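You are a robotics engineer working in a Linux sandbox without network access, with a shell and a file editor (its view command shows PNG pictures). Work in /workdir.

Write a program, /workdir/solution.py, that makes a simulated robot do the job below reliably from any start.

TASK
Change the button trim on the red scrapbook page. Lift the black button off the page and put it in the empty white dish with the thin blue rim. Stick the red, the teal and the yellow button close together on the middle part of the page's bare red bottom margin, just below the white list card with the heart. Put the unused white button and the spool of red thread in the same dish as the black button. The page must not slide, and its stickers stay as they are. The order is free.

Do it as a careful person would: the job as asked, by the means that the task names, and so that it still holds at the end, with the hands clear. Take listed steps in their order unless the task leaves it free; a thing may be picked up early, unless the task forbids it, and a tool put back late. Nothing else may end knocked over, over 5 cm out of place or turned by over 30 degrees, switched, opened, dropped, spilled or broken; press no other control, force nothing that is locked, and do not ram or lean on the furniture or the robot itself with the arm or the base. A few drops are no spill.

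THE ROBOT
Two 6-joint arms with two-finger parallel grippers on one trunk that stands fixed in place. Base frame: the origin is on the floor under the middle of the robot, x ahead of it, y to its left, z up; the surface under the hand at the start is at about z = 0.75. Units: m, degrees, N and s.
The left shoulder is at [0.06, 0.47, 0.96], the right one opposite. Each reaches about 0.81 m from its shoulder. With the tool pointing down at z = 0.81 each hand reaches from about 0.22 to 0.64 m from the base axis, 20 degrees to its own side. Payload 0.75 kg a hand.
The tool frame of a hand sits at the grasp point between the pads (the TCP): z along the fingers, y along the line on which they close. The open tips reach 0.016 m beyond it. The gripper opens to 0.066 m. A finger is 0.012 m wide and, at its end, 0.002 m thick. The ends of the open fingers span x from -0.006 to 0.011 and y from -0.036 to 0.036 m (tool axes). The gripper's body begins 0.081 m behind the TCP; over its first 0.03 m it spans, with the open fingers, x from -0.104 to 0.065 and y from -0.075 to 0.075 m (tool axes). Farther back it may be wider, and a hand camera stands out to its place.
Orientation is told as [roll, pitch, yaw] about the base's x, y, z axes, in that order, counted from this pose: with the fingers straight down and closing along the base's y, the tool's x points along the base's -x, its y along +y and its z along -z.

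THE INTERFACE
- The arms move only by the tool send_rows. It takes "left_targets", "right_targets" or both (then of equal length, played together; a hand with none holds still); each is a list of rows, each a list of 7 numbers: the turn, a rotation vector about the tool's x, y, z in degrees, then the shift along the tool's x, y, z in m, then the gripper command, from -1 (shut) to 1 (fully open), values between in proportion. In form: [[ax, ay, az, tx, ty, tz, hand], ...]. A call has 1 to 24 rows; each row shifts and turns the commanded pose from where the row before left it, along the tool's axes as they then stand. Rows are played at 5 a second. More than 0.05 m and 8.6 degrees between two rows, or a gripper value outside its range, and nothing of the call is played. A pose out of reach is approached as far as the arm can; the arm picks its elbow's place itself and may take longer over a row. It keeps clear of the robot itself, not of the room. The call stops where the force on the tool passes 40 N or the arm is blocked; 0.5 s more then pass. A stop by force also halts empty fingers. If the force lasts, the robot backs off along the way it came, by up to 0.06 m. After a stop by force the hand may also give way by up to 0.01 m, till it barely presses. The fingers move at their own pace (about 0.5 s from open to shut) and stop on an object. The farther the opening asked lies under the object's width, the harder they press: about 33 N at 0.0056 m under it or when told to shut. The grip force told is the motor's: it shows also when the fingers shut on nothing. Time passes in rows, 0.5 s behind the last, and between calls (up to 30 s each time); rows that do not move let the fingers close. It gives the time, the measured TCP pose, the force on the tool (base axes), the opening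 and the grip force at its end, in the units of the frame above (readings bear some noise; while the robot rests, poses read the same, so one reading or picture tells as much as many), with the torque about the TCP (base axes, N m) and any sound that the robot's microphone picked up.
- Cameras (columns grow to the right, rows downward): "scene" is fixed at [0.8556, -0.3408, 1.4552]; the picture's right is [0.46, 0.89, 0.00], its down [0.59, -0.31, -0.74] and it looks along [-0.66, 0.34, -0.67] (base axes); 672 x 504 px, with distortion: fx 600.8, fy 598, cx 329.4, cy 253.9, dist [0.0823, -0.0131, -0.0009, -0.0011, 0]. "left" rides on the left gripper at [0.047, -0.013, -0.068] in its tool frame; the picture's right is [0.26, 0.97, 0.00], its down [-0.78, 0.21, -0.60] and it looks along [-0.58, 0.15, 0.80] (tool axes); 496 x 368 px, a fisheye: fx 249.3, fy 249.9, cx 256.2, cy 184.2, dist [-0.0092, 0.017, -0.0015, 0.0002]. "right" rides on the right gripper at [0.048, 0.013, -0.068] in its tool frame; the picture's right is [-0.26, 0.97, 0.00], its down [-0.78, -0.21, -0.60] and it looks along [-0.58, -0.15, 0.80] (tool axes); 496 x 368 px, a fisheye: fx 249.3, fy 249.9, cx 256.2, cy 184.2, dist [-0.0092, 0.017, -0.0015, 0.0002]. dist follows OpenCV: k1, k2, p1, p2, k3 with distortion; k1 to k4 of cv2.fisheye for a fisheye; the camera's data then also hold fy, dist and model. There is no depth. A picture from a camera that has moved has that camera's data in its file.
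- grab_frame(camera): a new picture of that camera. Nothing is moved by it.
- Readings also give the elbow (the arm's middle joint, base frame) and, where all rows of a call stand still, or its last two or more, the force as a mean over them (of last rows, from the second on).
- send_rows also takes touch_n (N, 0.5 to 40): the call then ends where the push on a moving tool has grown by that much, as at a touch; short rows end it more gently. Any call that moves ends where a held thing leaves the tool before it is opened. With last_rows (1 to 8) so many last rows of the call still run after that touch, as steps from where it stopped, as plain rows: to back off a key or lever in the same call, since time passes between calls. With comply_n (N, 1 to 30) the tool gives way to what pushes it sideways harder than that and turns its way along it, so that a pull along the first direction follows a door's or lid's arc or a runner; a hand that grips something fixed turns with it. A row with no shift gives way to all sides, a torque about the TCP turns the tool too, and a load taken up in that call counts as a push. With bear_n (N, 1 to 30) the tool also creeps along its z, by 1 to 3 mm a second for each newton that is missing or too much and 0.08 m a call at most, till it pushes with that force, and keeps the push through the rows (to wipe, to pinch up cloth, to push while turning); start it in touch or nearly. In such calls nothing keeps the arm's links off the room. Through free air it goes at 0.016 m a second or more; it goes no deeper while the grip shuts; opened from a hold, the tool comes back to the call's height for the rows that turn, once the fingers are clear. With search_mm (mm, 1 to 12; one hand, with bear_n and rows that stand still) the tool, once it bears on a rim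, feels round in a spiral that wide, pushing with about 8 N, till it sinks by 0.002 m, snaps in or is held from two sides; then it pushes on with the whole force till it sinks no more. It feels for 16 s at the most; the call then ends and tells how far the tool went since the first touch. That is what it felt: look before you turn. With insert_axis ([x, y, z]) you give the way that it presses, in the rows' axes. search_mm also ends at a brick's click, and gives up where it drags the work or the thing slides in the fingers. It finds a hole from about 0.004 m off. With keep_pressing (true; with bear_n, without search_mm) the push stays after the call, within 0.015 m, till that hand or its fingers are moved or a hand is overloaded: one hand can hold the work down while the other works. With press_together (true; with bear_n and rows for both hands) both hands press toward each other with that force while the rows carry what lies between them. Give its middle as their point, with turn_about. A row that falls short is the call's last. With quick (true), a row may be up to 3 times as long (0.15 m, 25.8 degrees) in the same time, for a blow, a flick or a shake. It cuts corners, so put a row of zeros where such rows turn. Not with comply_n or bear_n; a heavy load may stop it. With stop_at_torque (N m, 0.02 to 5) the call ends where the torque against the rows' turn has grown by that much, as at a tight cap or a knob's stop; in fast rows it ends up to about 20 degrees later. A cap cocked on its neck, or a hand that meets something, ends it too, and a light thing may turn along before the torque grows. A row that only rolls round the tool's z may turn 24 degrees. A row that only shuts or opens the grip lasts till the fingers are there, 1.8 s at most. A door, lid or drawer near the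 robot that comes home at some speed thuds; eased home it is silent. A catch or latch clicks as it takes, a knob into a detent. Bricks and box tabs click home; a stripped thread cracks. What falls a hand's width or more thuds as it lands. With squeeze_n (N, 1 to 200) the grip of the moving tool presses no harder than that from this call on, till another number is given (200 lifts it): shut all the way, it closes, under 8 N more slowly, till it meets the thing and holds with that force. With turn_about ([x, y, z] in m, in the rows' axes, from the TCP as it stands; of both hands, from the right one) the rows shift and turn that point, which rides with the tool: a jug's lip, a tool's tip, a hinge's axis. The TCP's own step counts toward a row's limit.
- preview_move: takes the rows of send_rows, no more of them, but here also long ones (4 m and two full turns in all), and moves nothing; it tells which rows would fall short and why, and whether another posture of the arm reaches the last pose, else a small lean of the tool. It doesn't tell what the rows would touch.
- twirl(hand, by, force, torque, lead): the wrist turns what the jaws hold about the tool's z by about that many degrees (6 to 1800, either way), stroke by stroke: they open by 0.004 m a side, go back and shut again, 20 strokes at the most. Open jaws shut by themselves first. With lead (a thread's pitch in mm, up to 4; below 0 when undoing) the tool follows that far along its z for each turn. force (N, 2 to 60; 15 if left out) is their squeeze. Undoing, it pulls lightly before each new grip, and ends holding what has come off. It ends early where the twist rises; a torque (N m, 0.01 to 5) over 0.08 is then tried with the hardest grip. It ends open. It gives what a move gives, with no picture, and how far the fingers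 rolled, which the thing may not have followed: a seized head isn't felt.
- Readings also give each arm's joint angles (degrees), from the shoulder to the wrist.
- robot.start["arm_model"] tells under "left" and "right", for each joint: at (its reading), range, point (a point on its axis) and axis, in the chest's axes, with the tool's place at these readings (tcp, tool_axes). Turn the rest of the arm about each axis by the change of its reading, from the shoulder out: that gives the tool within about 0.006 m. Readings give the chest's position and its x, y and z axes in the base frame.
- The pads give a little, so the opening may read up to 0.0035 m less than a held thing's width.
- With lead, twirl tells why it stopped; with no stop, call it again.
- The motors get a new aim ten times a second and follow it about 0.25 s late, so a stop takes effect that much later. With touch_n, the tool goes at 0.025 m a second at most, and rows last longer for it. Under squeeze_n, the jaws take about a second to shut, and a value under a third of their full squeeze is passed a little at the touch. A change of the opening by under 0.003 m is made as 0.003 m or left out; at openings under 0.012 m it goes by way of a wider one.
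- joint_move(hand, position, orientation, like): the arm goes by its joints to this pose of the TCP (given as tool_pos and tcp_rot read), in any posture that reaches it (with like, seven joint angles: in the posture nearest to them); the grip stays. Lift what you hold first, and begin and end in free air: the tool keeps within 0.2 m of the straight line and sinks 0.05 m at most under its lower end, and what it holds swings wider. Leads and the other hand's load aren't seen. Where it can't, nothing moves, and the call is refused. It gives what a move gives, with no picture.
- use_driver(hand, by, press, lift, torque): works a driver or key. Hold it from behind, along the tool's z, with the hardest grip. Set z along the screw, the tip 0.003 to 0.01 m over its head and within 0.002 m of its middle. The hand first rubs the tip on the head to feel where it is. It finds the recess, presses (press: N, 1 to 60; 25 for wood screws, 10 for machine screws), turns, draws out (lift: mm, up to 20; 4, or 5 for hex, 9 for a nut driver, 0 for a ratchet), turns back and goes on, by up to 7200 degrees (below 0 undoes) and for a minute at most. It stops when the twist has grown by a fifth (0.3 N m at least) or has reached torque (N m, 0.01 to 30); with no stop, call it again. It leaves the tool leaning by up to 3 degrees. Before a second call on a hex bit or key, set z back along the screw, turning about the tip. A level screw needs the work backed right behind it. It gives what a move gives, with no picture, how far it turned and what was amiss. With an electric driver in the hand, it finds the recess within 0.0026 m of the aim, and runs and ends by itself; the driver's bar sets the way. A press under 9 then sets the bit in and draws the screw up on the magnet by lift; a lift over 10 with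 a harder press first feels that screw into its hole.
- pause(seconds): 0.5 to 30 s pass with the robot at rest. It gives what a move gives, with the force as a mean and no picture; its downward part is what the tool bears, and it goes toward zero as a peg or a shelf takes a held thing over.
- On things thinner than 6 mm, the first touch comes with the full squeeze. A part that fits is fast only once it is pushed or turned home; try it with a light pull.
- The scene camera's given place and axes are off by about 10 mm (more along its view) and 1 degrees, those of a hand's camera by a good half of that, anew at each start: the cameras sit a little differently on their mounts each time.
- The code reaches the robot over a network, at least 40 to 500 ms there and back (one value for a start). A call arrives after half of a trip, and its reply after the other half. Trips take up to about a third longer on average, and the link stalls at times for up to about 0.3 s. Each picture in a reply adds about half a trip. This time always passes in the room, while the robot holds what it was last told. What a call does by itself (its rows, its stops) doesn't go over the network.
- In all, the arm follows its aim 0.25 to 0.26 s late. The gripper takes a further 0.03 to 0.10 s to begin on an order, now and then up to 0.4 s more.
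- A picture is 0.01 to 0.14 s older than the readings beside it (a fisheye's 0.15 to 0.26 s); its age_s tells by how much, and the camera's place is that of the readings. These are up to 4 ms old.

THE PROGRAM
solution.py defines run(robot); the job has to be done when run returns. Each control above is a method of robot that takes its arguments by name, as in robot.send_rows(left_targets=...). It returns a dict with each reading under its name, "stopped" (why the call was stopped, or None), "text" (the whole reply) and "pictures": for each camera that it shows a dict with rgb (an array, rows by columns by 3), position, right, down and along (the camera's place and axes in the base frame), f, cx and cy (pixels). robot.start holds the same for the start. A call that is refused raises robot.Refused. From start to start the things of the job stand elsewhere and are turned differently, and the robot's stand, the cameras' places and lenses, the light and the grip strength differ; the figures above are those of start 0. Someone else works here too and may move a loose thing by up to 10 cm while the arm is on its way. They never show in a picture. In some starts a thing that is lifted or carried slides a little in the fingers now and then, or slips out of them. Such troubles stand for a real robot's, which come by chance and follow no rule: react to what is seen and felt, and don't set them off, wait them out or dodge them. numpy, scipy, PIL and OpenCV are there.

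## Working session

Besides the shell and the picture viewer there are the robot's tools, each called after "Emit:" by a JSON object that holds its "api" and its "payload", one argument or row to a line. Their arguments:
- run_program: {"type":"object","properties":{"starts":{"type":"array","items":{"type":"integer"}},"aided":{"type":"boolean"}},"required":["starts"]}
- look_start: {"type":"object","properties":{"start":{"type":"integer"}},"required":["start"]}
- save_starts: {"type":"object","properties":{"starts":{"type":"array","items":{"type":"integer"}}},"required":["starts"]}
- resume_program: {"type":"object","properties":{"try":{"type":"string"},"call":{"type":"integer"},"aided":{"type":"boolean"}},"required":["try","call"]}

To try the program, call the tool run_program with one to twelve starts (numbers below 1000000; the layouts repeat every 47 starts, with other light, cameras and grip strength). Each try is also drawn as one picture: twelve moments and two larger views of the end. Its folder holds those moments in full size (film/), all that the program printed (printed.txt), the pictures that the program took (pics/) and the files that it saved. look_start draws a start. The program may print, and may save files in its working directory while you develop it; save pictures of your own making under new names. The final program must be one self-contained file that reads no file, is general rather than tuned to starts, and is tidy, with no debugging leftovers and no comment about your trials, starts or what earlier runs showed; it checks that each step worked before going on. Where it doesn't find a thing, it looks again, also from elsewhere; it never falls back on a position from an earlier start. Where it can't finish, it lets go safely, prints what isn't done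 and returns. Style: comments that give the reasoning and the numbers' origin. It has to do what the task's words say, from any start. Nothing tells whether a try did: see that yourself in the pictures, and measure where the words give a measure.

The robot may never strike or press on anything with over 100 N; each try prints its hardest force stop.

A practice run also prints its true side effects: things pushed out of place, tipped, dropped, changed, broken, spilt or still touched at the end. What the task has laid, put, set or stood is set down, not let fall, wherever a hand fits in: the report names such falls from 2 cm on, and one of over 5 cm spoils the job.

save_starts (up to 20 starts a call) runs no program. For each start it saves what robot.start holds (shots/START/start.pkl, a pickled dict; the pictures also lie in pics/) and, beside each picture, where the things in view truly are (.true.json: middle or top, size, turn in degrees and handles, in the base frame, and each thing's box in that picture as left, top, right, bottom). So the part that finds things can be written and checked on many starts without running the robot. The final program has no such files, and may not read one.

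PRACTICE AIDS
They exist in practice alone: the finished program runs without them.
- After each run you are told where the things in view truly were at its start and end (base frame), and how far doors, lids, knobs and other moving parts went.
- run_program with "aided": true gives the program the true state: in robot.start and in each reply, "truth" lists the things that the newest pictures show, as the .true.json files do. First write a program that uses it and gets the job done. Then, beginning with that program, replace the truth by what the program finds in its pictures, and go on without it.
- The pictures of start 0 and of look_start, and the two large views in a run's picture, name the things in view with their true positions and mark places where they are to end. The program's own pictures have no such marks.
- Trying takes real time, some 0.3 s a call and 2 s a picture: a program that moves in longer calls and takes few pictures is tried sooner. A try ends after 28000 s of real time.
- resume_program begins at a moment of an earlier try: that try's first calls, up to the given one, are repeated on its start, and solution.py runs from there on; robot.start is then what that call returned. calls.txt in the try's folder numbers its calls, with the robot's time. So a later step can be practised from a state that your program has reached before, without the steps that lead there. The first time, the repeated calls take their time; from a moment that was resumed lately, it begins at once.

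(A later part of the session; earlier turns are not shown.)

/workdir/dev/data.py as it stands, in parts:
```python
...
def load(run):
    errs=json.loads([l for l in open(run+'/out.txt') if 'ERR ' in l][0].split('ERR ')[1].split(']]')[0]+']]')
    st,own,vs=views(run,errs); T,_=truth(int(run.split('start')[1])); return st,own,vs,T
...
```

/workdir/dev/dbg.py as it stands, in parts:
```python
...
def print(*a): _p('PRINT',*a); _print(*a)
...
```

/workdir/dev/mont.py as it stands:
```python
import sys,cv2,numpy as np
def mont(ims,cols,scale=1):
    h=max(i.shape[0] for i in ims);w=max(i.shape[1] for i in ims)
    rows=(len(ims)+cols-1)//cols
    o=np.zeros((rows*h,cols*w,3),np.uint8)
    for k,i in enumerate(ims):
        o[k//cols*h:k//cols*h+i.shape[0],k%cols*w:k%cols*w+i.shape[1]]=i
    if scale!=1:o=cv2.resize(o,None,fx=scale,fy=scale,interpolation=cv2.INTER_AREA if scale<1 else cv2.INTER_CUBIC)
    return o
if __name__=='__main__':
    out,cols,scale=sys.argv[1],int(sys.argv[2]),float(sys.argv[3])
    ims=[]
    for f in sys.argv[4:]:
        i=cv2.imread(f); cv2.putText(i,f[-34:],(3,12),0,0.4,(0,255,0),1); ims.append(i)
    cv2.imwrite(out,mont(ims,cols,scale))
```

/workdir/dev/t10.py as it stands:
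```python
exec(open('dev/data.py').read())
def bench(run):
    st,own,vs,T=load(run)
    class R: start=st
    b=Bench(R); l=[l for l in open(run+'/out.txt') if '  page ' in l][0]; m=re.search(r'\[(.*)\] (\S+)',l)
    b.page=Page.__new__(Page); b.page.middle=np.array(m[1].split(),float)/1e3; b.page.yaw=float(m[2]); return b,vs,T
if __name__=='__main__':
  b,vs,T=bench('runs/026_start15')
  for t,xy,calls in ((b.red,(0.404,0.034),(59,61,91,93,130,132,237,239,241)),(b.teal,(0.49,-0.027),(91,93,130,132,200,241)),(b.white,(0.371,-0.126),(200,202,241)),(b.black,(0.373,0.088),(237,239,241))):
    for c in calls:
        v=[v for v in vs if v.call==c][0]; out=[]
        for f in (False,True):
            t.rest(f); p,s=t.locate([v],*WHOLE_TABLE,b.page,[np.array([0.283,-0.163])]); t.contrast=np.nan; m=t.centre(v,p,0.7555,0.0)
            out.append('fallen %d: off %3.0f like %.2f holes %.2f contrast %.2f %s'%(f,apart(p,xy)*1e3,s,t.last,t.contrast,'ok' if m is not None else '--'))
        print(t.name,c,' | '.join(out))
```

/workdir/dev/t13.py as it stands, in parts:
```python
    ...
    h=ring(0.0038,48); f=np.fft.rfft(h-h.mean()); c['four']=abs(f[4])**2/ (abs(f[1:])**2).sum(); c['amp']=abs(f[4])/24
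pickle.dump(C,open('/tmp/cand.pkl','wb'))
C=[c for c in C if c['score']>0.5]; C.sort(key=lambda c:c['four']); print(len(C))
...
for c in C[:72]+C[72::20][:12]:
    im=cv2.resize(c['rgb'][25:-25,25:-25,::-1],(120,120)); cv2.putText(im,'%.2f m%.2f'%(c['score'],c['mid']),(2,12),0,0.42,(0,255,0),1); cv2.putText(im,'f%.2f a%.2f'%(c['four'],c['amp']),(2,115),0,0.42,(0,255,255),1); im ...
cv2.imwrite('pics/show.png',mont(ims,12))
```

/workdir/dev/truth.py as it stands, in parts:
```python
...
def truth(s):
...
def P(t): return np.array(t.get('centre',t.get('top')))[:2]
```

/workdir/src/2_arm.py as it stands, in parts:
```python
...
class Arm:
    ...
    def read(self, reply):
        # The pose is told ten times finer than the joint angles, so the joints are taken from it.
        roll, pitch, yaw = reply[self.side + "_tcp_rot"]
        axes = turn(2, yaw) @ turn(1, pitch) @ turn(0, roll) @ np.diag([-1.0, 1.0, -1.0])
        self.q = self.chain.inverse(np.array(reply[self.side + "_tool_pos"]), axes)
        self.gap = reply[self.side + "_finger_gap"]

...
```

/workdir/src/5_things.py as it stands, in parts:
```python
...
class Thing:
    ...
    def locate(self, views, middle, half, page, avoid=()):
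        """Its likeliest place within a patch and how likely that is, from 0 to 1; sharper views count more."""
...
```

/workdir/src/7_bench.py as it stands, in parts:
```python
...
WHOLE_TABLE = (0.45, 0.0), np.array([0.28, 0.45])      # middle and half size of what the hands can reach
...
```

```bash
cd /workdir && cat src/3_calib.py src/4_page.py src/6_plan.py; cat dev/dbg.py; cat dev/data.py dev/replay.py
```

```text
# ---------------------------------------------------------------- calibration

def finger_outline(view, errors):
    """Pixels along the edges of both open fingers, and the normals that point off them."""
    position, axes = view.owner.mount(errors)
    pixels, normals = [], []
    for side in (1, -1):
        corners = (FINGER + [0, view.gap / 2, 0]) * [1, side, 1]
        for first, count in ((0, 10), (2, 6), (3, 12)):
            a, b = corners[first], corners[first + 1]
            points = a + np.linspace(0.15, 0.85, count)[:, None] * (b - a)
            edge = view.pixels((points - position) @ axes)
            along = np.gradient(edge, axis=0) * side
            pixels.append(edge)
            normals.append(along[:, ::-1] * [-1, 1] / np.linalg.norm(along, axis=1)[:, None])
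    return np.vstack(pixels), np.vstack(normals)


def find_fingers(views):
    """Find the open fingers' edges in one hand's pictures and fit the camera's mount to them.

    Returns the misfit (pixels) as a function of that arm's errors.
    """
    view, arm = views[0], views[0].owner
    # The background changes from picture to picture and is mostly light; the black fingers stay.
    light = np.percentile([v.rgb.max(2) for v in views], 75, axis=0).astype(np.float32)
    light = np.minimum(light / np.median(light[:80, 150:350]), 0.8)
    blurred = cv2.GaussianBlur(light, (0, 0), 1.5)
    # The mount is off by up to 15 mm, which is 40 pixels at the fingertips: first a plain search.
    shifts = np.array(list(itertools.product(range(-44, 45, 2), repeat=2)))[:, None]
    best = []
    for depth in range(-16, 17, 4):
        edge, normals = finger_outline(view, np.r_[np.zeros(8), depth, 0, 0, 0])
        step = (sample(blurred, edge + shifts + 3 * normals) - sample(blurred, edge + shifts - 3 * normals)).mean(1)
        best.append((step.max(), edge + shifts[step.argmax()]))
    contrast, found = max(best, key=lambda entry: entry[0])
    if contrast < 0.15:
        raise Trouble(f"the {arm.side} camera does not show its fingers")

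    def with_mount(mount):
        return np.r_[arm.errors[:6], mount, np.zeros(6 - len(mount))]

    mount = least_squares(lambda m: (finger_outline(view, with_mount(m))[0] - found).ravel(), np.zeros(3)).x
    mount = np.r_[mount, 0, 0, 0]
    sharp = cv2.GaussianBlur(light, (0, 0), 0.7)
    for width in (5, 3, 2):
        edge, normals = finger_outline(view, with_mount(mount))
        offsets = np.arange(-width, width + 0.01, 0.1)
        across = edge[:, None] + offsets[:, None] * normals[:, None]
        step = sample(sharp, across + 0.7 * normals[:, None]) - sample(sharp, across - 0.7 * normals[:, None])
        found = edge + offsets[step.argmax(1)][:, None] * normals

        def misfit(errors, found=found, normals=normals):
            return ((finger_outline(view, errors)[0] - found) * normals).sum(1)

        mount = least_squares(lambda m: np.r_[misfit(with_mount(m)) / 0.5, m / arm.SPREAD[6:]], mount, loss="soft_l1").x
    arm.errors = with_mount(mount)
    return misfit


class Calibration:
    """Fits the joints' offsets and the cameras' mounts so that all pictures agree on the flat page."""

    def __init__(self, owners):
        self.owners, self.views, self.pairs, self.fingers = owners, [], [], {}
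        self.sift = cv2.SIFT_create(1500, contrastThreshold=0.02)

    def describe(self, view, page):
        """Features of the page's print: place, ray, descriptor, and whether each is on the red paper."""
        grid = Grid(page.middle, 0.21, 0.0007)
        rgb, valid = grid.picture(view, PAPER)
        valid &= page.covers(grid.xy, 0.02)
        mask = cv2.erode(valid.astype(np.uint8), np.ones((15, 15), np.uint8))
        points, descriptors = self.sift.detectAndCompute(rgb.mean(2).astype(np.uint8), mask)
        if len(points) < 20:
            return None
        xy = grid.corner + grid.step * np.array([point.pt[::-1] for point in points])
        rays = (at(xy, PAPER) - view.position) @ view.axes
        red = cv2.blur((rgb[..., 0] > 1.4 * rgb[..., 1:].max(2)).astype(np.float32), (15, 15))
        on_paper = red[tuple(np.round((xy - grid.corner) / grid.step).astype(int).T)] > 0.6
        return xy, rays / np.linalg.norm(rays, axis=1)[:, None], descriptors, on_paper

    @staticmethod
    def match(a, b):
        """Rays of the same spots of print in two views, or None."""
        pairs = np.array([(m.queryIdx, m.trainIdx) for m, second in cv2.BFMatcher().knnMatch(a[2], b[2], k=2)
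                          if m.distance < 0.75 * second.distance and apart(a[0][m.queryIdx], b[0][m.trainIdx]) < 0.07])
        if len(pairs) < 20:
            return None
        _, agree = cv2.findHomography(a[0][pairs[:, 0]] * 1000, b[0][pairs[:, 1]] * 1000, cv2.RANSAC, 1.5)
        if agree is None or agree.sum() < 20:
            return None
        pairs = pairs[agree[:, 0] > 0]
        on_paper = a[3][pairs[:, 0]]
        pairs = np.vstack([part[::len(part) // 30 + 1] for part in (pairs[on_paper], pairs[~on_paper])])
        return a[1][pairs[:, 0]], b[1][pairs[:, 1]], a[3][pairs[:, 0]]

    def add(self, view, page):
        view.features = self.describe(view, page)
        if view.features is None:
            return
        for other in self.views:
            rays = self.match(view.features, other.features)
            if rays is not None:
                self.pairs.append((view, other, *rays))
        self.views.append(view)

    def links(self, owner):
        """How many pairs of this owner's own views share print."""
        return sum(a.owner is owner and b.owner is owner for a, b, *_ in self.pairs)

    def misfit(self, vector):
        errors = dict(zip(self.owners, np.split(vector, np.cumsum([len(o.errors) for o in self.owners])[:-1])))
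        poses = {view: view.owner.camera_pose(view.q, errors[view.owner]) for view in self.views}
        parts = []
        for a, b, rays_a, rays_b, on_paper in self.pairs:
            spots, slopes, pixel = [], [], []
            for view, rays in ((a, rays_a), (b, rays_b)):
                position, rays = poses[view][0], rays @ poses[view][1].T
                slopes.append(rays[:, :2] / rays[:, 2:])
                spots.append(position[:2] + (PAPER - position[2]) * slopes[-1])
                pixel.append((PAPER - position[2]) / rays[:, 2] / view.focal[0])
            gap, parallax, noise = spots[0] - spots[1], slopes[0] - slopes[1], 0.5 * np.hypot(*pixel)
            # Print off the red paper lies at an unknown height: leave out what a height would explain.
            height = ~on_paper * (gap * parallax).sum(1) / ((parallax ** 2).sum(1) + (noise / 0.005) ** 2)
            parts.append(((gap - height[:, None] * parallax) / noise[:, None]).ravel())
        parts += [misfit(errors[arm]) / 0.3 for arm, misfit in self.fingers.items()]
        return np.concatenate(parts + [errors[owner] / owner.SPREAD for owner in self.owners])

    def solve(self):
        vector = np.concatenate([owner.errors for owner in self.owners])
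        vector = least_squares(self.misfit, vector, loss="soft_l1", max_nfev=25, ftol=1e-5).x
        for owner in self.owners:
            owner.errors, vector = vector[:len(owner.errors)], vector[len(owner.errors):]
        for view in self.views:
            view.place()
# ---------------------------------------------------------------- the page

def ramp(value, low, high):
    """0 at low, 1 at high, linear between."""
    return np.clip((value - low) / (high - low), 0, 1)


def tints(rgb):
    """Red and blue against green as log ratios, which shade and exposure leave nearly alone."""
    logs = np.log(rgb + 8)
    return logs[..., 0] - logs[..., 1], logs[..., 2] - logs[..., 1]


def redness(rgb):
    red, blue = tints(rgb)
    return ramp(red, 0.25, 0.5) * ramp(blue, -0.45, -0.25)


def blueness(rgb):
    red, blue = tints(rgb)
    return ramp(blue - red, 0.4, 0.7) * ramp(blue, 0.1, 0.25)


class Page:
    """The 12 inch page. Its own frame: u to the right and v upward as one reads it, from its middle."""

    HALF = 0.1525
    # What covers the red paper, as (left, right, bottom, top), measured on a flattened picture of the page:
    # left photo with its stickers, the strip beside it, typewriter, list card, right panel, dotted tab.
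    COVERED = np.array([[-152.5, -33, -82, 98], [-152.5, -102, -123, 0], [-102, -49, -107, 0],
                        [-58, 17.5, -99, 4], [24, 152.5, -113, 94], [47.5, 86, -139, 117]]) / 1000
    SKIES = np.array([[-125, -33, -35, 57], [40, 110, -60, 87]]) / 1000     # the blue of the photos

    def __init__(self, views):
        """Search the whole table, at any turn, for the pattern of red paper and blue photos."""
        grid, patch = Grid((0.6, 0.0), np.array([0.5, 0.7]), 0.005), Grid((0, 0), 0.26, 0.005)
        pictures = [grid.picture(view, PAPER) for view in views]
        pictures = [(rgb, valid & (rgb.max(-1) > 60)) for rgb, valid in pictures]      # the arms are black
        count = sum(valid for _, valid in pictures)
        red, blue = (np.float32(sum(colour(rgb) * valid for rgb, valid in pictures) / np.maximum(count, 1))
                     for colour in (redness, blueness))

        def overlap(image, pattern):
            return cv2.filter2D(np.float32(image), -1, np.float32(pattern), borderType=cv2.BORDER_CONSTANT)

        best = (0, None, None)
        for yaw in range(0, 360, 4):
            uv = patch.xy @ turn(2, yaw)[:2, :2]
            near = abs(uv).max(-1) < self.HALF + 0.03
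            bare, sky = self.bare(uv, 0.005), self.inside(uv, self.SKIES, 0.005)
            # Colour where it belongs counts for the pose; colour elsewhere, or missing, counts against it.
            score = overlap(red, 2.6 * bare - near) + overlap(blue, 2.6 * sky - near)
            score -= 0.6 * overlap(count > 0, bare + sky)
            if score.max() > best[0]:
                best = score.max(), grid.xy.reshape(-1, 2)[score.argmax()], yaw
        score, self.middle, self.yaw = best
        if score * grid.step ** 2 < 0.004:     # the pattern has 0.045 square metres: a tenth of it will do
            raise Trouble("the red page is not to be seen")

    @staticmethod
    def inside(uv, boxes, blur):
        """1 within any of the boxes, 0 outside, with edges that are blur wide."""
        u, v = uv[..., :1], uv[..., 1:]
        depth = np.minimum(np.minimum(u - boxes[:, 0], boxes[:, 1] - u), np.minimum(v - boxes[:, 2], boxes[:, 3] - v))
        return ramp(depth.max(-1), -blur / 2, blur / 2)

    def bare(self, uv, blur):
        return ramp(self.HALF - abs(uv).max(-1), -blur / 2, blur / 2) * (1 - self.inside(uv, self.COVERED, blur))

    def local(self, xy):
        return (np.asarray(xy)[..., :2] - self.middle) @ turn(2, self.yaw)[:2, :2]

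    def world(self, uv):
        return self.middle + turn(2, self.yaw)[:2, :2] @ uv

    def covers(self, xy, margin=0.0):
        return abs(self.local(xy)).max(-1) < self.HALF + margin

    def blank(self, xy):
        """Off the page or on its bare bottom margin: elsewhere the print is full of white things with dark spots."""
        uv = self.local(xy)
        return ~self.covers(xy) | ((self.bare(uv, 0.002) > 0.5) & (uv[..., 1] < -0.1))

    def refine(self, views):
        """Fit the outline of the bare red paper near the bottom margin; returns the share that agrees."""
        grid = Grid(self.world((0, -0.12)), 0.2, 0.0015)
        near_margin = self.covers(grid.xy, 0.02) & (self.local(grid.xy)[..., 1] < -0.09)
        xy, red = [], []
        for view in views:
            rgb, valid = grid.picture(view, PAPER)
            # Closing fills in the white script, whose strokes are up to 3 mm wide.
            found = cv2.morphologyEx(np.float32(redness(rgb) * valid), cv2.MORPH_CLOSE, np.ones((3, 3)))
            valid = ndimage.binary_erosion(valid, iterations=2) & near_margin
            xy.append(grid.xy[valid])
            red.append(found[valid])
        xy, red = np.vstack(xy), np.concatenate(red)
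        if red.sum() * grid.step ** 2 < 0.001:
            return 0.0
        for blur in (0.02, 0.004):
            uv = self.local(xy)

            def misfit(change, uv=uv, blur=blur):
                return self.bare((uv - change[:2] / 1000) @ turn(2, change[2])[:2, :2], blur) - red

            change = least_squares(lambda c: np.r_[misfit(c), 0.1 * c], np.zeros(3), diff_step=0.01, max_nfev=15).x
            self.middle, self.yaw = self.world(change[:2] / 1000), self.yaw + change[2]
        wanted = self.bare(self.local(xy), 0.004)
        return np.minimum(wanted, red).sum() / np.maximum(wanted, red).sum()
# ---------------------------------------------------------------- poses and routes

PLATFORM_FRONT, PLATFORM_TOP = 0.178, 0.83      # the robot's own deck, which overhangs the table's near edge
TILTS = (24, 28, 32, 35, 38)                    # at 38 degrees the hand's underside is 28 mm above the tips
HOPELESS = 30                                   # the cost of a stance that touches something

Stance = collections.namedtuple("Stance", "cost heading")


def hand_points(opening):
    """Points along the edges of the hand that may touch something, in the tool frame, from the tips."""
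    finger = [(FINGER[3], (-0.022, 0.005, -0.045)), (FINGER[1], (0.022, 0.028, -0.042)), (FINGER[3], FINGER[1])]
    # The rail that the fingers ride on, the camera above it and the housing under it, within the given outline.
    body = [((-0.035, 0, -0.081), (-0.035, 0.075, -0.081)), ((0.035, 0, -0.081), (0.035, 0.075, -0.081)),
            ((0.065, 0, -0.081), (0.065, 0.035, -0.081)), ((0.055, 0, -0.062), (0.055, 0.03, -0.062)),
            ((-0.104, 0, -0.097), (-0.104, 0.025, -0.097)), ((-0.112, 0.025, -0.12), (-0.06, 0.025, -0.085))]
    half = np.vstack([np.linspace(a, b, 7) + (0, opening / 2, 0) for a, b in finger]
                     + [np.linspace(a, b, 5) for a, b in body])
    return np.vstack([half, half * (1, -1, 1)]) - TIP


def headroom(points, things, margin):
    """The least height of the points above the things, and the deck, that lie within margin of them."""
    ground = np.where(points[:, 0] < PLATFORM_FRONT + margin, PLATFORM_TOP, 0.0)
    for thing in things:
        distance = apart(points, thing.xy)
        ground = np.maximum(ground, (distance < thing.radius + margin) * thing.surface(distance + margin))
    return (points[:, 2] - ground).min()


def strain(q):
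    """How awkward a posture is: 0 at ease, infinite where it will not do.

    Near a straight elbow the joints' friction reads as a force of 40 N and stops the arm; near a straight
    wrist the two rolls swing about; the rolls end at 175 degrees.
    """
    _, _, elbow, forearm_roll, wrist, hand_roll = q
    if not (28 < elbow < 150 and 18 < wrist < 115 and max(abs(forearm_roll), abs(hand_roll)) < 165):
        return np.inf
    return (max(55 - elbow, 0) / 10) ** 2 + (max(elbow - 125, 0) / 15) ** 2 + (max(34 - wrist, 0) / 7) ** 2


def best_stance(arm, tip, opening, things, tilt, dislike=lambda heading: 0.0):
    """The heading in which this arm has the most ease and room with its fingertips at tip."""
    best, points = Stance(np.inf, 0), hand_points(opening)
    radial = bearing(tip - arm.chain.shoulder)
    for offset in range(-120, 121, 4):
        axes = leaning(radial + offset, tilt)
        # Headings turned toward the robot keep the hand's bulk off the deck, and need no long roll between them.
        cost = min(((offset * arm.outward + 35) / 70) ** 2, 1.5)
        cost += strain(arm.joints(tip, axes)) + dislike(radial + offset)
        if cost < best.cost:
            placed = tip + points @ axes.T
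            cost += sum(price for margin, price in ((0.015, 1), (0.008, 3), (0.003, HOPELESS))
                        if headroom(placed, things, margin) < margin / 3)
            best = min(best, Stance(cost, radial + offset))
    return best


def route(arm, goal, things, cruise, hanging, bow):
    """Joint vectors that take the tips to those of goal, at the height cruise or over what is higher.

    The way bows out to the left by bow, and the load hangs that far under the tips. The three wrist joints
    turn evenly, which keeps them off their ends; the other three carry the tips.
    """
    start, end = arm.tip, arm.pose(goal)[0]
    count = int(max((apart(start, end) + 2 * abs(bow)) / 0.025, abs(goal - arm.q)[3:].max() / 7)) + 2
    postures, line = np.linspace(arm.q, goal, count), np.linspace(start, end, count)
    line[:, :2] += bow * np.sin(np.linspace(0, np.pi, count))[:, None] * unit(bearing(end - start) + 90)

    def carry(q, tip):
        for _ in range(3):
            q = q + np.r_[np.clip(np.linalg.solve(arm.levers(q)[:, :3], tip - arm.pose(q)[0]), -15, 15), 0, 0, 0]
        return q

    points = hand_points(arm.gap)
    for q, tip in zip(postures, line):
        placed = tip + points @ arm.pose(carry(q, tip))[1].T - hanging * UP
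        # The arm tracks its path within about 12 mm.
        tip[2] += max(0.0, cruise - tip[2], 0.014 - min(headroom(placed, things, 0.02), placed[:, 2].min() - TABLE))
    # Climb early and come down late, at 45 degrees.
    line[:, 2] = (line[:, 2] - np.maximum(apart(line[:, None], line) - 0.025, 0)).max(1)
    return [carry(q, tip) for q, tip in zip(postures, line)] + [goal]


def lowest_route(arm, goal, things, cruise, hanging):
    """Straight; but a load goes round what is tall where it can, as it might not survive a fall from there."""
    def cost(path):
        return sum(max(arm.pose(q)[0][2] - hanging - TABLE - 0.045, 0) for q in path)

    best = route(arm, goal, things, cruise, hanging, 0.0)
    for bow in (0.03, -0.03, 0.06, -0.06, 0.1, -0.1, 0.14, -0.14):
        if arm.load and cost(best) > 0.005:
            path = route(arm, goal, things, cruise, hanging, bow)
            if cost(path) < cost(best) - 0.005 and all(40 < q[2] < 145 for q in path):
                best = path
    return best


# ---- development wrapper
import pickle as _pk, sys as _sys, json as _json, traceback as _tb, time as _time
np.set_printoptions(precision=2,suppress=True,linewidth=220)
class _Rec:
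    def __init__(s,r): s._r=r; s.start=r.start; s.Refused=r.Refused; s.log=[]; s.t=0
    def __getattr__(s,n):
        def f(**k):
            rep=getattr(s._r,n)(**k); s.log.append((n,k,rep)); s.t=rep.get('time',s.t)
            if rep.get('stopped'): _p('   STOP',rep['stopped'])
            return rep
        return f
_R=[None]; _F=[None]
def _p(*a): _F[0].write('%4d %5.0f '%(len(_R[0].log),_R[0].t)+' '.join(str(x) for x in a)+'\n'); _F[0].flush()
def _mm(v): return None if v is None else np.round(np.asarray(v)*1e3,1)
def _wrap(cls,name,fmt):
    f=getattr(cls,name)
    def g(*a,**k):
        r=f(*a,**k); m=fmt(r,*a,**k)
        if m: _p(m)
        return r
    setattr(cls,name,g)
_wrap(Thing,'locate',lambda r,s,v,m,h,*a:'  locate %s %s %.2f n%d'%(s.name,_mm(r[0]),r[1],len(v)))
_wrap(Thing,'centre',lambda r,s,v,xy,z,*a,**k:'  centre %s d%s'%(s.name,None if r is None else _mm(r-xy)))
_wrap(Page,'refine',lambda r,s,v:'  page %.2f %s %.1f'%(r,_mm(s.middle),s.yaw))
_wrap(Calibration,'solve',lambda r,s:'ERR '+_json.dumps([o.errors.round(3).tolist() for o in s.owners])+' links %s'%[s.links(o) for o in s.owners])
_wrap(Arm,'aim',lambda r,s,g,t:'  aim miss %.1f h %.1f q %s'%(r*1e3,(s.tip[2]-g[2])*1e3,s.q.round()))
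_wrap(Arm,'sink',lambda r,s,z:'  sink %.1f tip %s'%((s.tip[2]-z)*1e3,_mm(s.tip)))
_wrap(Arm,'press',lambda r,s,z,*a,**k:'  press dz %.1f tip %s'%((s.tip[2]-z)*1e3,_mm(s.tip)))
_wrap(Arm,'grip',lambda r,s,o,**k:'  grip %.1f -> %.1f tip %s'%(o*1e3,s.gap*1e3,_mm(s.tip)))
_wrap(Job,'plan',lambda r,s,t:'PLAN %s %s tilt %s relay %s'%(t.name,r[0].side,r[1],r[2]))
_wrap(Job,'take',lambda r,s,a,t,*x:'TOOK %s hold %s'%(t.name,_mm(r)))
_wrap(Job,'put',lambda r,s,a,t,*x:'PUT %s at %s uv %s dish %s'%(t.name,_mm(t.xy),_mm(s.page.local(t.xy)),_mm(t.xy-s.dish.xy)))
_wrap(Job,'stick',lambda r,s,t:'STUCK %s at %s uv %s'%(t.name,_mm(t.xy),_mm(s.page.local(t.xy))))
_print=print
def print(*a): _p('PRINT',*a); _print(*a)
_run=run
def run(robot):
    rec=_R[0]=_Rec(robot); _F[0]=open('out.txt','w')
    try: _run(rec)
    except BaseException: _p(_tb.format_exc()); raise
    finally:
        _p('END cpu %.0f'%_time.process_time()); _F[0].close(); _pk.dump((robot.start,rec.log),open('log.pkl','wb'))
_wrap(Job,'turn_over',lambda r,s,t:'TURNED %s (fallen was %s)'%(t.name,t.fallen))
exec(open('/workdir/dev/replay.py').read())
from truth import *
import json
def load(run):
    errs=json.loads([l for l in open(run+'/out.txt') if 'ERR ' in l][0].split('ERR ')[1].split(']]')[0]+']]')
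    st,own,vs=views(run,errs); T,_=truth(int(run.split('start')[1])); return st,own,vs,T
RUNS=['runs/008_start2']+['runs/009_start%d'%s for s in(5,13,19,24,29)]
import sys,pickle,re; sys.path.insert(0,'dev')
import glob
exec(''.join(open(f).read()+'\n' for f in sorted(glob.glob('src/*.py'))))
np.set_printoptions(precision=2,suppress=True,linewidth=200)
def views(run,errs=None):
    st,log=pickle.load(open(run+'/log.pkl','rb'))
    class R: start=st
    own={h:Arm(R,h) for h in('left','right')}; own['scene']=SceneCamera(st['pictures']['scene']); out=[]
    if errs is not None:
        for o,e in zip(own.values(),errs): o.errors=np.array(e)
    for i,(n,k,rep) in enumerate(log):
        if 'left_tool_pos' in rep: own['left'].read(rep); own['right'].read(rep)
        if n=='grab_frame':
            c=k['camera']; a=own[c]; v=View(rep['pictures'][c],a,*(() if c=='scene' else (a.q.copy(),a.gap))); v.name=c; v.call=i+1; out.append(v)
    return st,own,out
```

```bash
cd /workdir && cat > dev/t14.py <<'E'
exec(open('dev/replay.py').read())
from mont import mont
C=pickle.load(open('/tmp/cand.pkl','rb'))
C=[c for c in C if c['score']>0.4 and c['mid']<0.35]; C.sort(key=lambda c:c['four']); print(len(C))
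ims=[]
for c in C[:60]:
    im=cv2.resize(c['rgb'][25:-25,25:-25,::-1],(120,120)); cv2.putText(im,'%.2f m%.2f'%(c['score'],c['mid']),(2,12),0,0.42,(0,255,0),1); cv2.putText(im,'f%.2f a%.2f'%(c['four'],c['amp']),(2,115),0,0.42,(0,255,255),1); ims.append(im)
cv2.imwrite('pics/show.png',mont(ims,12))
for c in C[:30]: print(c['run'],c['call'],c['xy'],'%.2f mid %.2f four %.2f amp %.2f like %.2f pix %.2f'%(c['score'],c['mid'],c['four'],c['amp'],c['like'],c['pix']*1e3))
E
python dev/t14.py; cat runs/029_start31/out.txt | grep -n -E "white|spool|PRINT" | head -80
```

```text
304
runs/022_start29 29 [ 0.35 -0.2 ] 0.47 mid -0.01 four 0.01 amp 0.15 like 0.67 pix 0.70
runs/028_start26 145 [0.56 0.28] 0.41 mid 0.33 four 0.08 amp 0.17 like 0.69 pix 0.55
runs/028_start3 324 [0.39 0.15] 0.50 mid -0.03 four 0.12 amp 0.22 like 0.66 pix 0.73
runs/022_start11 42 [ 0.37 -0.12] 0.44 mid -0.01 four 0.14 amp 0.68 like 0.67 pix 0.54
runs/023_start17 22 [ 0.41 -0.1 ] 0.59 mid -0.01 four 0.64 amp 0.11 like 0.71 pix 1.22
runs/023_start20 15 [ 0.34 -0.08] 0.81 mid 0.00 four 0.64 amp 0.22 like 0.61 pix 1.21
runs/023_start18 265 [0.36 0.01] 0.78 mid 0.01 four 0.68 amp 0.26 like 0.71 pix 1.04
runs/028_start19 23 [ 0.43 -0.17] 0.88 mid -0.01 four 0.70 amp 0.35 like 0.89 pix 1.29
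runs/028_start19 331 [ 0.58 -0.03] 0.91 mid 0.08 four 0.70 amp 0.57 like 0.71 pix 0.79
runs/023_start21 16 [ 0.38 -0.12] 0.84 mid -0.00 four 0.72 amp 0.24 like 0.78 pix 1.18
runs/028_start26 277 [ 0.4  -0.13] 0.88 mid -0.03 four 0.73 amp 0.96 like 0.85 pix 0.39
runs/028_start28 212 [ 0.43 -0.18] 0.84 mid -0.09 four 0.73 amp 1.01 like 0.62 pix 0.39
runs/023_start15 271 [ 0.38 -0.2 ] 0.84 mid -0.02 four 0.73 amp 0.52 like 0.70 pix 0.49
runs/028_start25 220 [ 0.35 -0.19] 0.84 mid -0.10 four 0.74 amp 1.00 like 0.81 pix 0.40
runs/022_start11 173 [ 0.37 -0.12] 0.84 mid -0.17 four 0.74 amp 1.05 like 0.54 pix 0.37
runs/028_start3 249 [ 0.4 -0. ] 0.88 mid 0.05 four 0.75 amp 0.84 like 0.88 pix 0.43
runs/023_start15 276 [ 0.38 -0.2 ] 0.88 mid 0.02 four 0.75 amp 0.78 like 0.70 pix 0.42
runs/023_start21 203 [ 0.38 -0.12] 0.88 mid -0.08 four 0.76 amp 0.96 like 0.82 pix 0.40
runs/023_start17 195 [ 0.41 -0.1 ] 0.88 mid -0.16 four 0.76 amp 1.03 like 0.51 pix 0.38
runs/029_start30 192 [ 0.38 -0.14] 0.88 mid 0.00 four 0.76 amp 0.81 like 0.95 pix 0.52
runs/029_start33 275 [ 0.26 -0.25] 0.84 mid 0.02 four 0.76 amp 1.03 like 0.71 pix 0.41
runs/022_start29 194 [ 0.36 -0.2 ] 0.84 mid -0.20 four 0.76 amp 0.95 like 0.58 pix 0.37
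runs/022_start11 214 [0.26 0.02] 0.75 mid 0.01 four 0.76 amp 0.61 like 0.63 pix 0.53
runs/023_start16 196 [ 0.38 -0.19] 0.88 mid -0.15 four 0.76 amp 1.03 like 0.59 pix 0.39
runs/022_start12 260 [ 0.32 -0.25] 0.91 mid -0.01 four 0.76 amp 0.89 like 0.67 pix 0.40
runs/023_start21 248 [0.29 0.01] 0.66 mid -0.05 four 0.76 amp 0.52 like 0.64 pix 0.77
runs/023_start18 121 [0.4  0.23] 0.62 mid 0.07 four 0.77 amp 0.26 like 0.52 pix 0.88
runs/022_start12 271 [ 0.32 -0.25] 0.88 mid -0.04 four 0.77 amp 0.82 like 0.64 pix 0.40
runs/028_start19 32 [ 0.43 -0.17] 0.75 mid -0.00 four 0.77 amp 0.41 like 0.62 pix 0.94
runs/028_start19 25 [ 0.44 -0.17] 0.41 mid 0.00 four 0.77 amp 0.34 like 0.67 pix 1.04
4:  28    61   locate spool [320. -90.] 0.98 n13
6:  28    61   locate white button [515. 331.] 0.67 n13
12:  30    94   locate spool [316. -94.] 0.95 n1
22:  47   119   locate spool [ 176. -234.] 0.00 n1
25:  49   122   locate spool [ 176. -234.] 0.00 n1
31:  58   134   locate spool [ 176. -234.] 0.00 n1
36:  60   137   locate spool [ 176. -234.] 0.00 n1
47:  69   155   locate spool [ 176. -234.] 0.00 n1
57:  84   178   locate spool [ 176. -234.] 0.00 n1
60:  86   181   locate spool [ 176. -234.] 0.00 n1
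66:  94   192   locate spool [ 176. -234.] 0.00 n1
71:  96   195   locate spool [ 176. -234.] 0.00 n1
91: 118   233   locate spool [436.   6.] 0.03 n1
94: 120   236   locate spool [ 176. -234.] 0.00 n1
100: 130   249   locate spool [436.   8.] 0.02 n1
105: 132   252   locate spool [436.   6.] 0.03 n1
128: 171   333   locate spool [ 176. -234.] 0.00 n1
131: 173   336   locate spool [ 176. -234.] 0.00 n1
137: 182   348   locate spool [ 176. -234.] 0.00 n1
141: 182   348 PLAN white button left tilt 32 relay None
142: 184   356   locate white button [524. 348.] 0.33 n1
143: 184   356   centre white button dNone
144: 184   356 PRINT the white button is not where it seemed to be
145: 188   363   locate white button [540. 354.] 0.34 n1
146: 188   363   centre white button dNone
147: 188   363   locate white button [540. 354.] 0.34 n1
148: 188   363   centre white button dNone
149: 190   368   locate white button [552. 406.] 0.70 n1
150: 190   368   centre white button dNone
151: 190   368   centre white button dNone
152: 190   368   locate white button [552. 406.] 0.70 n1
153: 190   368   centre white button dNone
154: 190   368   centre white button dNone
155: 192   372   locate white button [516. 332.] 0.63 n1
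156: 192   372   centre white button dNone
157: 192   372   centre white button dNone
158: 192   372   locate white button [516. 332.] 0.63 n1
159: 192   372   centre white button dNone
160: 192   372   centre white button dNone
161: 193   372   locate white button [ 355. -131.] 0.65 n1
162: 196   382   locate white button [306. -76.] 0.71 n1
163: 196   382   centre white button d[0.4 0.2]
164: 196   382 PLAN white button right tilt 32 relay None
166: 199   393   locate spool [436. -52.] 0.22 n1
167: 199   393   locate white button [329.4 -94.8] 0.67 n1
168: 199   393   centre white button d[0.8 1.6]
169: 199   393 PRINT the white button has been moved
170: 205   409   locate white button [315.2 -86.2] 0.71 n1
171: 205   409   centre white button d[-0.6  0.4]
172: 205   409 PLAN white button right tilt 32 relay None
174: 207   415   locate spool [318. -88.] 0.87 n1
175: 207   415   locate white button [317.6 -92.8] 0.71 n1
176: 207   415   centre white button d[1.6 2. ]
177: 209   418   centre white button d[-5.4  1.8]
180: 215   426   centre white button d[ 2.2 -0.4]
182: 218   432 TOOK white button hold [-1.   0.   1.3]
183: 219   435 PRINT the white button is not held: the fingers are 21 mm apart
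186: 228   450   locate white button [273.7  10. ] 0.71 n1
187: 228   450   centre white button d[1.  2.2]
188: 228   450 PLAN spool right tilt 32 relay None
190: 230   454   locate spool [438. -38.] 0.01 n1
191: 230   454   locate spool [438. -38.] 0.01 n1
192: 230   454   centre spool dNone
193: 230   454 PRINT the spool is not where it seemed to be
194: 232   456   locate spool [438. -36.] 0.01 n1
195: 232   456   centre spool dNone
196: 232   456   locate spool [ 166. -240.] 0.00 n1
197: 234   461   locate spool [278.  20.] 0.95 n1
198: 234   461   centre spool d[ 2.8 -6.4]
200: 236   464   locate spool [281.8  14.6] 0.84 n1
201: 236   464   centre spool d[-0.8  0. ]
204: 236   464   locate white button [279.7   9.2] 0.70 n1
205: 236   464   centre white button d[-1.4 -0.8]
214: 240   481 PRINT The job is done.
```

View /workdir/pics/show.png

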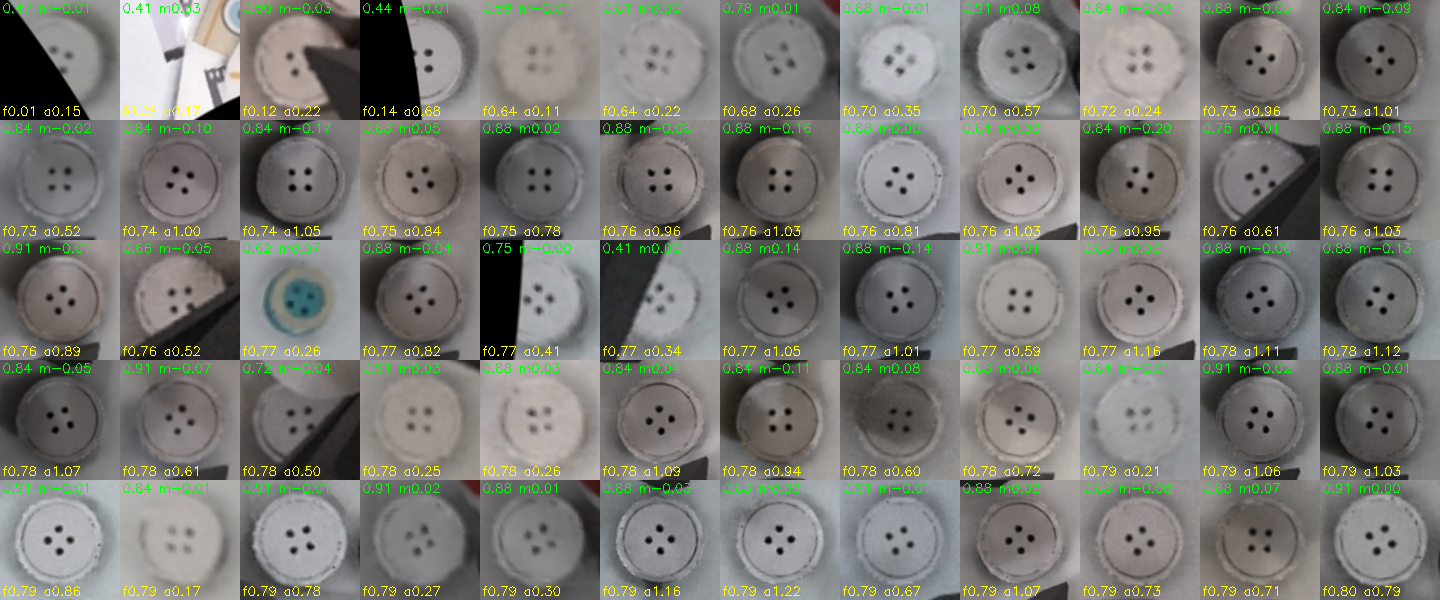

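```bash
cd /workdir && cat dev/truth.py; cat > dev/t15.py <<'E'
# survey ranking of each thing against the truth
from t10 import *
import warnings,glob; warnings.simplefilter('ignore')
runs={}
for r in sorted(glob.glob('runs/02[2389]_*')): runs[int(r.split('start')[1])]=r
out=[]
for s,run in sorted(runs.items())[int(sys.argv[1])::2]:
    b,vs,T=bench(run); n=int([l for l in open(run+'/out.txt') if 'ERR ' in l][0].split()[0])
    first=[v for v in vs if v.call<=n]; t=b.white; p=P(T['white'])[:2]
    x,sc=t.locate(first,p,0.008,b.page); f,sf=t.locate(first,*WHOLE_TABLE,b.page,[p])
    each=[t.locate([v],p,0.008,b.page)[1] for v in first]
    print(s,len(first),'true',p,'%.2f'%sc,'false',f,'%.2f'%sf,'spool',P(T['spool'])[:2],np.array(each),flush=True)
E
(python dev/t15.py 0 > /tmp/a0.txt &  python dev/t15.py 1 > /tmp/a1.txt; wait); sort -n /tmp/a0.txt /tmp/a1.txt
```

```text
import json,glob,pickle,numpy as np
def truth(s):
    T={}; other=[]
    seen=[]
    for c in('scene','left','right'):
        for t in json.load(open(f'/workdir/shots/{s}/pics/000_{c}.true.json'))['things']:
            p=t.get('centre',t.get('top'))
            if (t['name'],p) in seen: continue
            seen.append((t['name'],p)); n=t['name']
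            if n=='self-adhesive button':
                d=round(t['size'][0]*1000); k={25:'red',28:'yellow',30:'white'}.get(d) or ('black' if t['foot_top_z'][0]>0.751 else 'teal'); T[k]=t
            elif n=='bead dish': T['dish']=t
            elif n=='thread spool': T['spool']=t
            elif n=='page bottom margin': T['margin']=t
            elif n=='scrapbook page': T['page']=t
            else: other.append(t)
    return T,other
def P(t): return np.array(t.get('centre',t.get('top')))[:2]
3 13 true [ 0.4  -0.16] 0.73 false [0.65 0.41] 0.33 spool [ 0.32 -0.18] [0.63 0.   0.68 0.   0.57 0.8  0.81 0.   0.   0.   0.   0.   0.71]
7 13 true [ 0.37 -0.33] 0.68 false [0.6  0.35] 0.54 spool [ 0.29 -0.24] [0.73 0.   0.   0.   0.   0.   0.   0.92 0.68 0.62 0.   0.   0.55]
9 13 true [ 0.4  -0.23] 0.56 false [ 0.64 -0.08] 0.33 spool [ 0.26 -0.01] [0.83 0.   0.61 0.33 0.   0.   0.56 0.   0.   0.   0.   0.   0.  ]
11 13 true [ 0.37 -0.12] 0.78 false [0.55 0.4 ] 0.46 spool [ 0.32 -0.18] [0.67 0.   0.68 0.   0.8  0.77 0.9  0.   0.   0.   0.44 0.   0.85]
12 13 true [ 0.32 -0.24] 0.50 false [0.6  0.35] 0.49 spool [ 0.37 -0.11] [0.51 0.   0.35 0.   0.6  0.66 0.43 0.   0.   0.   0.   0.   0.53]
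13 13 true [ 0.42 -0.19] 0.68 false [0.56 0.33] 0.40 spool [ 0.21 -0.13] [0.26 0.   0.6  0.72 0.73 0.74 0.73 0.   0.   0.   0.28 0.   0.71]
14 13 true [ 0.43 -0.21] 0.66 false [0.53 0.38] 0.29 spool [0.26 0.01] [0.68 0.   0.5  0.61 0.   0.   0.68 0.   0.   0.   0.   0.   0.  ]
15 13 true [ 0.38 -0.21] 0.40 false [0.65 0.41] 0.58 spool [ 0.28 -0.16] [0.3  0.   0.5  0.   0.   0.   0.35 0.   0.   0.   0.03 0.   0.42]
16 13 true [ 0.38 -0.2 ] 0.71 false [0.62 0.3 ] 0.51 spool [ 0.22 -0.17] [0.34 0.   0.   0.   0.47 0.   0.83 0.   0.59 0.   0.61 0.71 0.8 ]
17 13 true [ 0.41 -0.1 ] 0.77 false [0.6  0.36] 0.48 spool [ 0.22 -0.17] [0.29 0.   0.   0.   0.51 0.76 0.72 0.   0.64 0.69 0.   0.95 0.91]
18 13 true [ 0.36 -0.2 ] 0.59 false [0.6 0.4] 0.51 spool [ 0.25 -0.03] [0.27 0.   0.51 0.   0.   0.68 0.68 0.   0.   0.   0.   0.   0.68]
19 13 true [ 0.43 -0.17] 0.77 false [ 0.25 -0.  ] 0.32 spool [ 0.27 -0.02] [0.62 0.   0.69 0.   0.67 0.89 0.86 0.   0.8  0.91 0.67 0.67 0.95]
20 13 true [ 0.34 -0.09] 0.61 false [0.62 0.4 ] 0.30 spool [ 0.25 -0.03] [0.4  0.   0.66 0.85 0.   0.   0.64 0.   0.72 0.   0.   0.59 0.49]
21 13 true [ 0.38 -0.12] 0.66 false [0.6 0.4] 0.51 spool [ 0.41 -0.17] [0.76 0.   0.85 0.76 0.   0.71 0.8  0.   0.   0.   0.3  0.61 0.54]
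22 13 true [ 0.46 -0.19] 0.63 false [0.65 0.41] 0.55 spool [ 0.32 -0.13] [0.9  0.   0.43 0.65 0.5  0.74 0.66 0.   0.   0.   0.   0.   0.77]
23 13 true [ 0.36 -0.16] 0.75 false [0.56 0.28] 0.51 spool [ 0.28 -0.26] [0.79 0.   0.   0.   0.44 0.   0.73 0.   0.77 0.84 0.   0.8  0.71]
24 13 true [ 0.39 -0.34] 0.60 false [0.56 0.28] 0.45 spool [ 0.32 -0.26] [0.72 0.89 0.61 0.32 0.   0.   0.65 0.   0.   0.   0.   0.   0.  ]
25 13 true [ 0.35 -0.19] 0.54 false [0.61 0.35] 0.53 spool [ 0.28 -0.25] [0.51 0.   0.73 0.   0.41 0.65 0.73 0.   0.   0.   0.26 0.47 0.36]
26 13 true [ 0.4  -0.13] 0.76 false [0.61 0.35] 0.56 spool [ 0.27 -0.15] [0.19 0.   0.   0.   0.37 0.71 0.75 0.   0.78 0.69 0.   0.92 0.91]
27 13 true [ 0.39 -0.2 ] 0.71 false [0.61 0.39] 0.30 spool [ 0.25 -0.13] [0.43 0.   0.67 0.63 0.   0.   0.85 0.   0.   0.   0.   0.   0.  ]
28 13 true [ 0.43 -0.18] 0.77 false [0.57 0.28] 0.50 spool [ 0.33 -0.2 ] [0.59 0.   0.   0.   0.29 0.   0.82 0.   0.   0.83 0.69 0.87 0.85]
29 13 true [ 0.35 -0.2 ] 0.50 false [0.57 0.4 ] 0.41 spool [ 0.2  -0.04] [0.49 0.   0.57 0.   0.52 0.   0.63 0.   0.   0.   0.   0.   0.45]
30 13 true [ 0.38 -0.14] 0.74 false [0.56 0.38] 0.28 spool [ 0.25 -0.17] [0.16 0.   0.61 0.   0.71 0.76 0.91 0.   0.   0.   0.3  0.   0.84]
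31 13 true [ 0.34 -0.3 ] 0.67 false [0.51 0.33] 0.67 spool [ 0.32 -0.09] [0.46 0.9  0.61 0.46 0.   0.   0.7  0.   0.   0.   0.   0.   0.  ]
32 13 true [ 0.43 -0.27] 0.74 false [0.6  0.36] 0.55 spool [ 0.29 -0.1 ] [0.72 0.   0.   0.   0.34 0.   0.   0.   0.6  0.66 0.81 0.   0.68]
33 13 true [ 0.26 -0.26] 0.64 false [0.72 0.05] 0.24 spool [ 0.28 -0.17] [0.74 0.   0.   0.   0.15 0.47 0.46 0.83 0.93 0.56 0.   0.   0.85]
34 13 true [ 0.37 -0.12] 0.71 false [0.69 0.4 ] 0.21 spool [0.27 0.02] [0.36 0.   0.49 0.   0.62 0.91 0.77 0.   0.   0.   0.   0.   0.73]
35 13 true [ 0.34 -0.19] 0.39 false [0.56 0.41] 0.44 spool [ 0.32 -0.05] [0.32 0.   0.58 0.   0.01 0.   0.56 0.   0.   0.   0.   0.   0.53]
36 13 true [ 0.29 -0.27] 0.70 false [0.57 0.28] 0.25 spool [ 0.26 -0.04] [0.4  0.   0.   0.   0.   0.31 0.27 0.91 0.67 0.   0.   0.   0.83]
```

```bash
cd /workdir && grep -n -E "white|PRINT" runs/029_start36/out.txt | head -90; tail -30 runs/029_start36/printed.txt
```

```text
6:  28    56   locate white button [ 281. -271.] 0.44 n13
155: 255   450   locate white button [567. 281.] 0.62 n1
156: 257   455   locate white button [526. 282.] 0.41 n1
157: 257   455   locate white button [526. 282.] 0.41 n1
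158: 259   459   locate white button [602. 354.] 0.71 n1
159: 259   459   centre white button dNone
160: 259   459   locate white button [602. 354.] 0.71 n1
161: 259   459   centre white button dNone
162: 261   463   locate white button [566. 280.] 0.53 n1
163: 261   463   centre white button dNone
164: 261   463   locate white button [566. 280.] 0.53 n1
165: 261   463   centre white button dNone
166: 261   463   locate white button [ 281. -271.] 0.47 n1
167: 264   468   locate white button [235. -49.] 0.49 n2
168: 264   468   locate white button [235. -49.] 0.49 n2
169: 267   473   locate white button [601. 353.] 0.53 n3
170: 269   478   locate white button [602. 352.] 0.51 n1
171: 269   478   centre white button dNone
172: 269   478   locate white button [602. 352.] 0.51 n1
173: 269   478   centre white button dNone
174: 271   482   locate white button [602. 354.] 0.68 n1
175: 271   482   centre white button d[-0.6 -0.2]
176: 271   482 PLAN white button left tilt 32 relay None
177: 273   486   locate white button [566.4 284.8] 0.64 n1
178: 273   486   centre white button dNone
179: 273   486   centre white button dNone
180: 273   486 PRINT the white button is not where it seemed to be
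181: 277   493   locate white button [600.4 352.8] 0.48 n1
182: 277   493   centre white button dNone
183: 277   493   locate white button [600.4 352.8] 0.48 n1
184: 277   493   centre white button dNone
185: 279   497   locate white button [602.4 354.8] 0.70 n1
186: 279   497   centre white button d[-0.6 -0.6]
187: 279   497 PLAN white button left tilt 32 relay None
188: 281   502   locate white button [566.8 285.2] 0.52 n1
189: 281   502   centre white button dNone
190: 281   502   centre white button dNone
191: 281   502 PRINT the white button is not where it seemed to be
192: 286   510   locate white button [600.8 353.2] 0.50 n1
193: 286   510   centre white button dNone
194: 286   510   centre white button dNone
195: 286   510   locate white button [600.8 353.2] 0.50 n1
196: 286   510   centre white button dNone
197: 286   510   centre white button dNone
198: 288   514   locate white button [600.8 353.2] 0.68 n1
199: 288   514   centre white button d[0.8 1. ]
200: 288   514 PLAN white button left tilt 32 relay None
201: 293   534   locate white button [564.6 285.2] 0.57 n1
202: 293   534   centre white button dNone
203: 293   534   centre white button dNone
204: 293   534 PRINT the white button is not where it seemed to be
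205: 299   553   locate white button [600.6 353.2] 0.50 n1
206: 299   553   centre white button dNone
207: 299   553   locate white button [600.6 353.2] 0.50 n1
208: 299   553   centre white button dNone
209: 301   557   locate white button [602.6 355.2] 0.70 n1
210: 301   557   centre white button d[-1.  -1.4]
211: 301   557 PLAN white button left tilt 32 relay None
212: 305   574   locate white button [600.6 352.8] 0.47 n1
213: 305   574   centre white button dNone
214: 305   574 PRINT the white button is not where it seemed to be
215: 311   592   locate white button [600.6 352.8] 0.45 n1
216: 311   592   centre white button dNone
217: 311   592   locate white button [600.6 352.8] 0.45 n1
218: 311   592   centre white button dNone
219: 313   596   locate white button [602.6 354.8] 0.67 n1
220: 313   596   centre white button d[-0.8 -1. ]
221: 313   596 PLAN white button left tilt 32 relay None
222: 315   600   locate white button [532.8 300.8] 0.45 n1
223: 315   600   centre white button dNone
224: 315   600 PRINT the white button is not where it seemed to be
225: 319   606   locate white button [600.8 352.8] 0.45 n1
226: 319   606   centre white button dNone
227: 319   606   locate white button [600.8 352.8] 0.45 n1
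228: 319   606   centre white button dNone
229: 321   610   locate white button [602.8 354.8] 0.66 n1
230: 321   610   centre white button d[-1.  -1.2]
231: 321   610 PLAN white button left tilt 32 relay None
232: 323   617   locate white button [566.8 284.6] 0.63 n1
233: 323   617   centre white button dNone
234: 323   617   centre white button dNone
235: 323   617 PRINT the white button is not where it seemed to be
264: 352   664   locate white button [560.8 312.6] 0.00 n1
265: 352   664   centre white button dNone
266: 354   669   locate white button [486.8 344.6] 0.45 n1
267: 354   669   centre white button dNone
268: 354   669   locate white button [486.8 344.6] 0.45 n1
269: 354   669   centre white button dNone
270: 356   673   locate white button [602.8 354.6] 0.69 n1
271: 356   673   centre white button dNone
the white button is not where it seemed to be
the white button is not where it seemed to be
the white button is not where it seemed to be
the white button is not where it seemed to be
the white button is not where it seemed to be
the white button is not where it seemed to be
The job is done.
```

```bash
cd /workdir && cat dev/regress.py; python - <<'E'
import sys; sys.path.insert(0,'dev')
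from truth import *
for s in (31,36,7):
    T,o=truth(s)
    print(s,[(t['name'],np.round(P(t),2).tolist(),t['size']) for t in o])
E
```

```text
import sys,glob,warnings; warnings.simplefilter('ignore'); sys.path.insert(0,'dev')
code=open('dev/replay.py').read(); res=[]
for d in sys.argv[1:3]:
    g={}; exec(code.replace("'src/*.py'","'%s/*.py'"%d),g); np=g['np']
    import json,re
    run='runs/026_start15'; errs=json.loads([l for l in open(run+'/out.txt') if 'ERR ' in l][0].split('ERR ')[1].split(']]')[0]+']]')
    st,own,vs=g['views'](run,errs)
    class R: start=st
    j=g['Job'](R); j.page=g['Page'](vs[:13]); out=[j.page.refine(vs[:13]),*j.page.middle,j.page.yaw]; j.first_views=vs[:13]
    for t in j.things:
        for v in (vs[5],vs[11],[v for v in vs if v.call==130][0]):
            for _ in t.postures():
                p,s=t.locate([v],(0.4,0),0.2,j.page); m=t.centre(v,p,t.top) if t is not j.dish else None; out+=[*p,s,*((0,0) if m is None else m)]
        j.spot(t,vs[:13],*g['WHOLE_TABLE'])
    for t in j.order:
        if t.xy is not None: a,tilt,sp=j.plan(t); out+=[a.outward,tilt,*j.leg(a,t,t.xy,j.home(t))]
    out+=list(j.free_spots(j.red).ravel()); res.append(np.array(out))
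print(len(res[0]),abs(res[0]-res[1]).max())Traceback (most recent call last):
  File "<stdin>", line 5, in <module>
KeyError: 'size'
```

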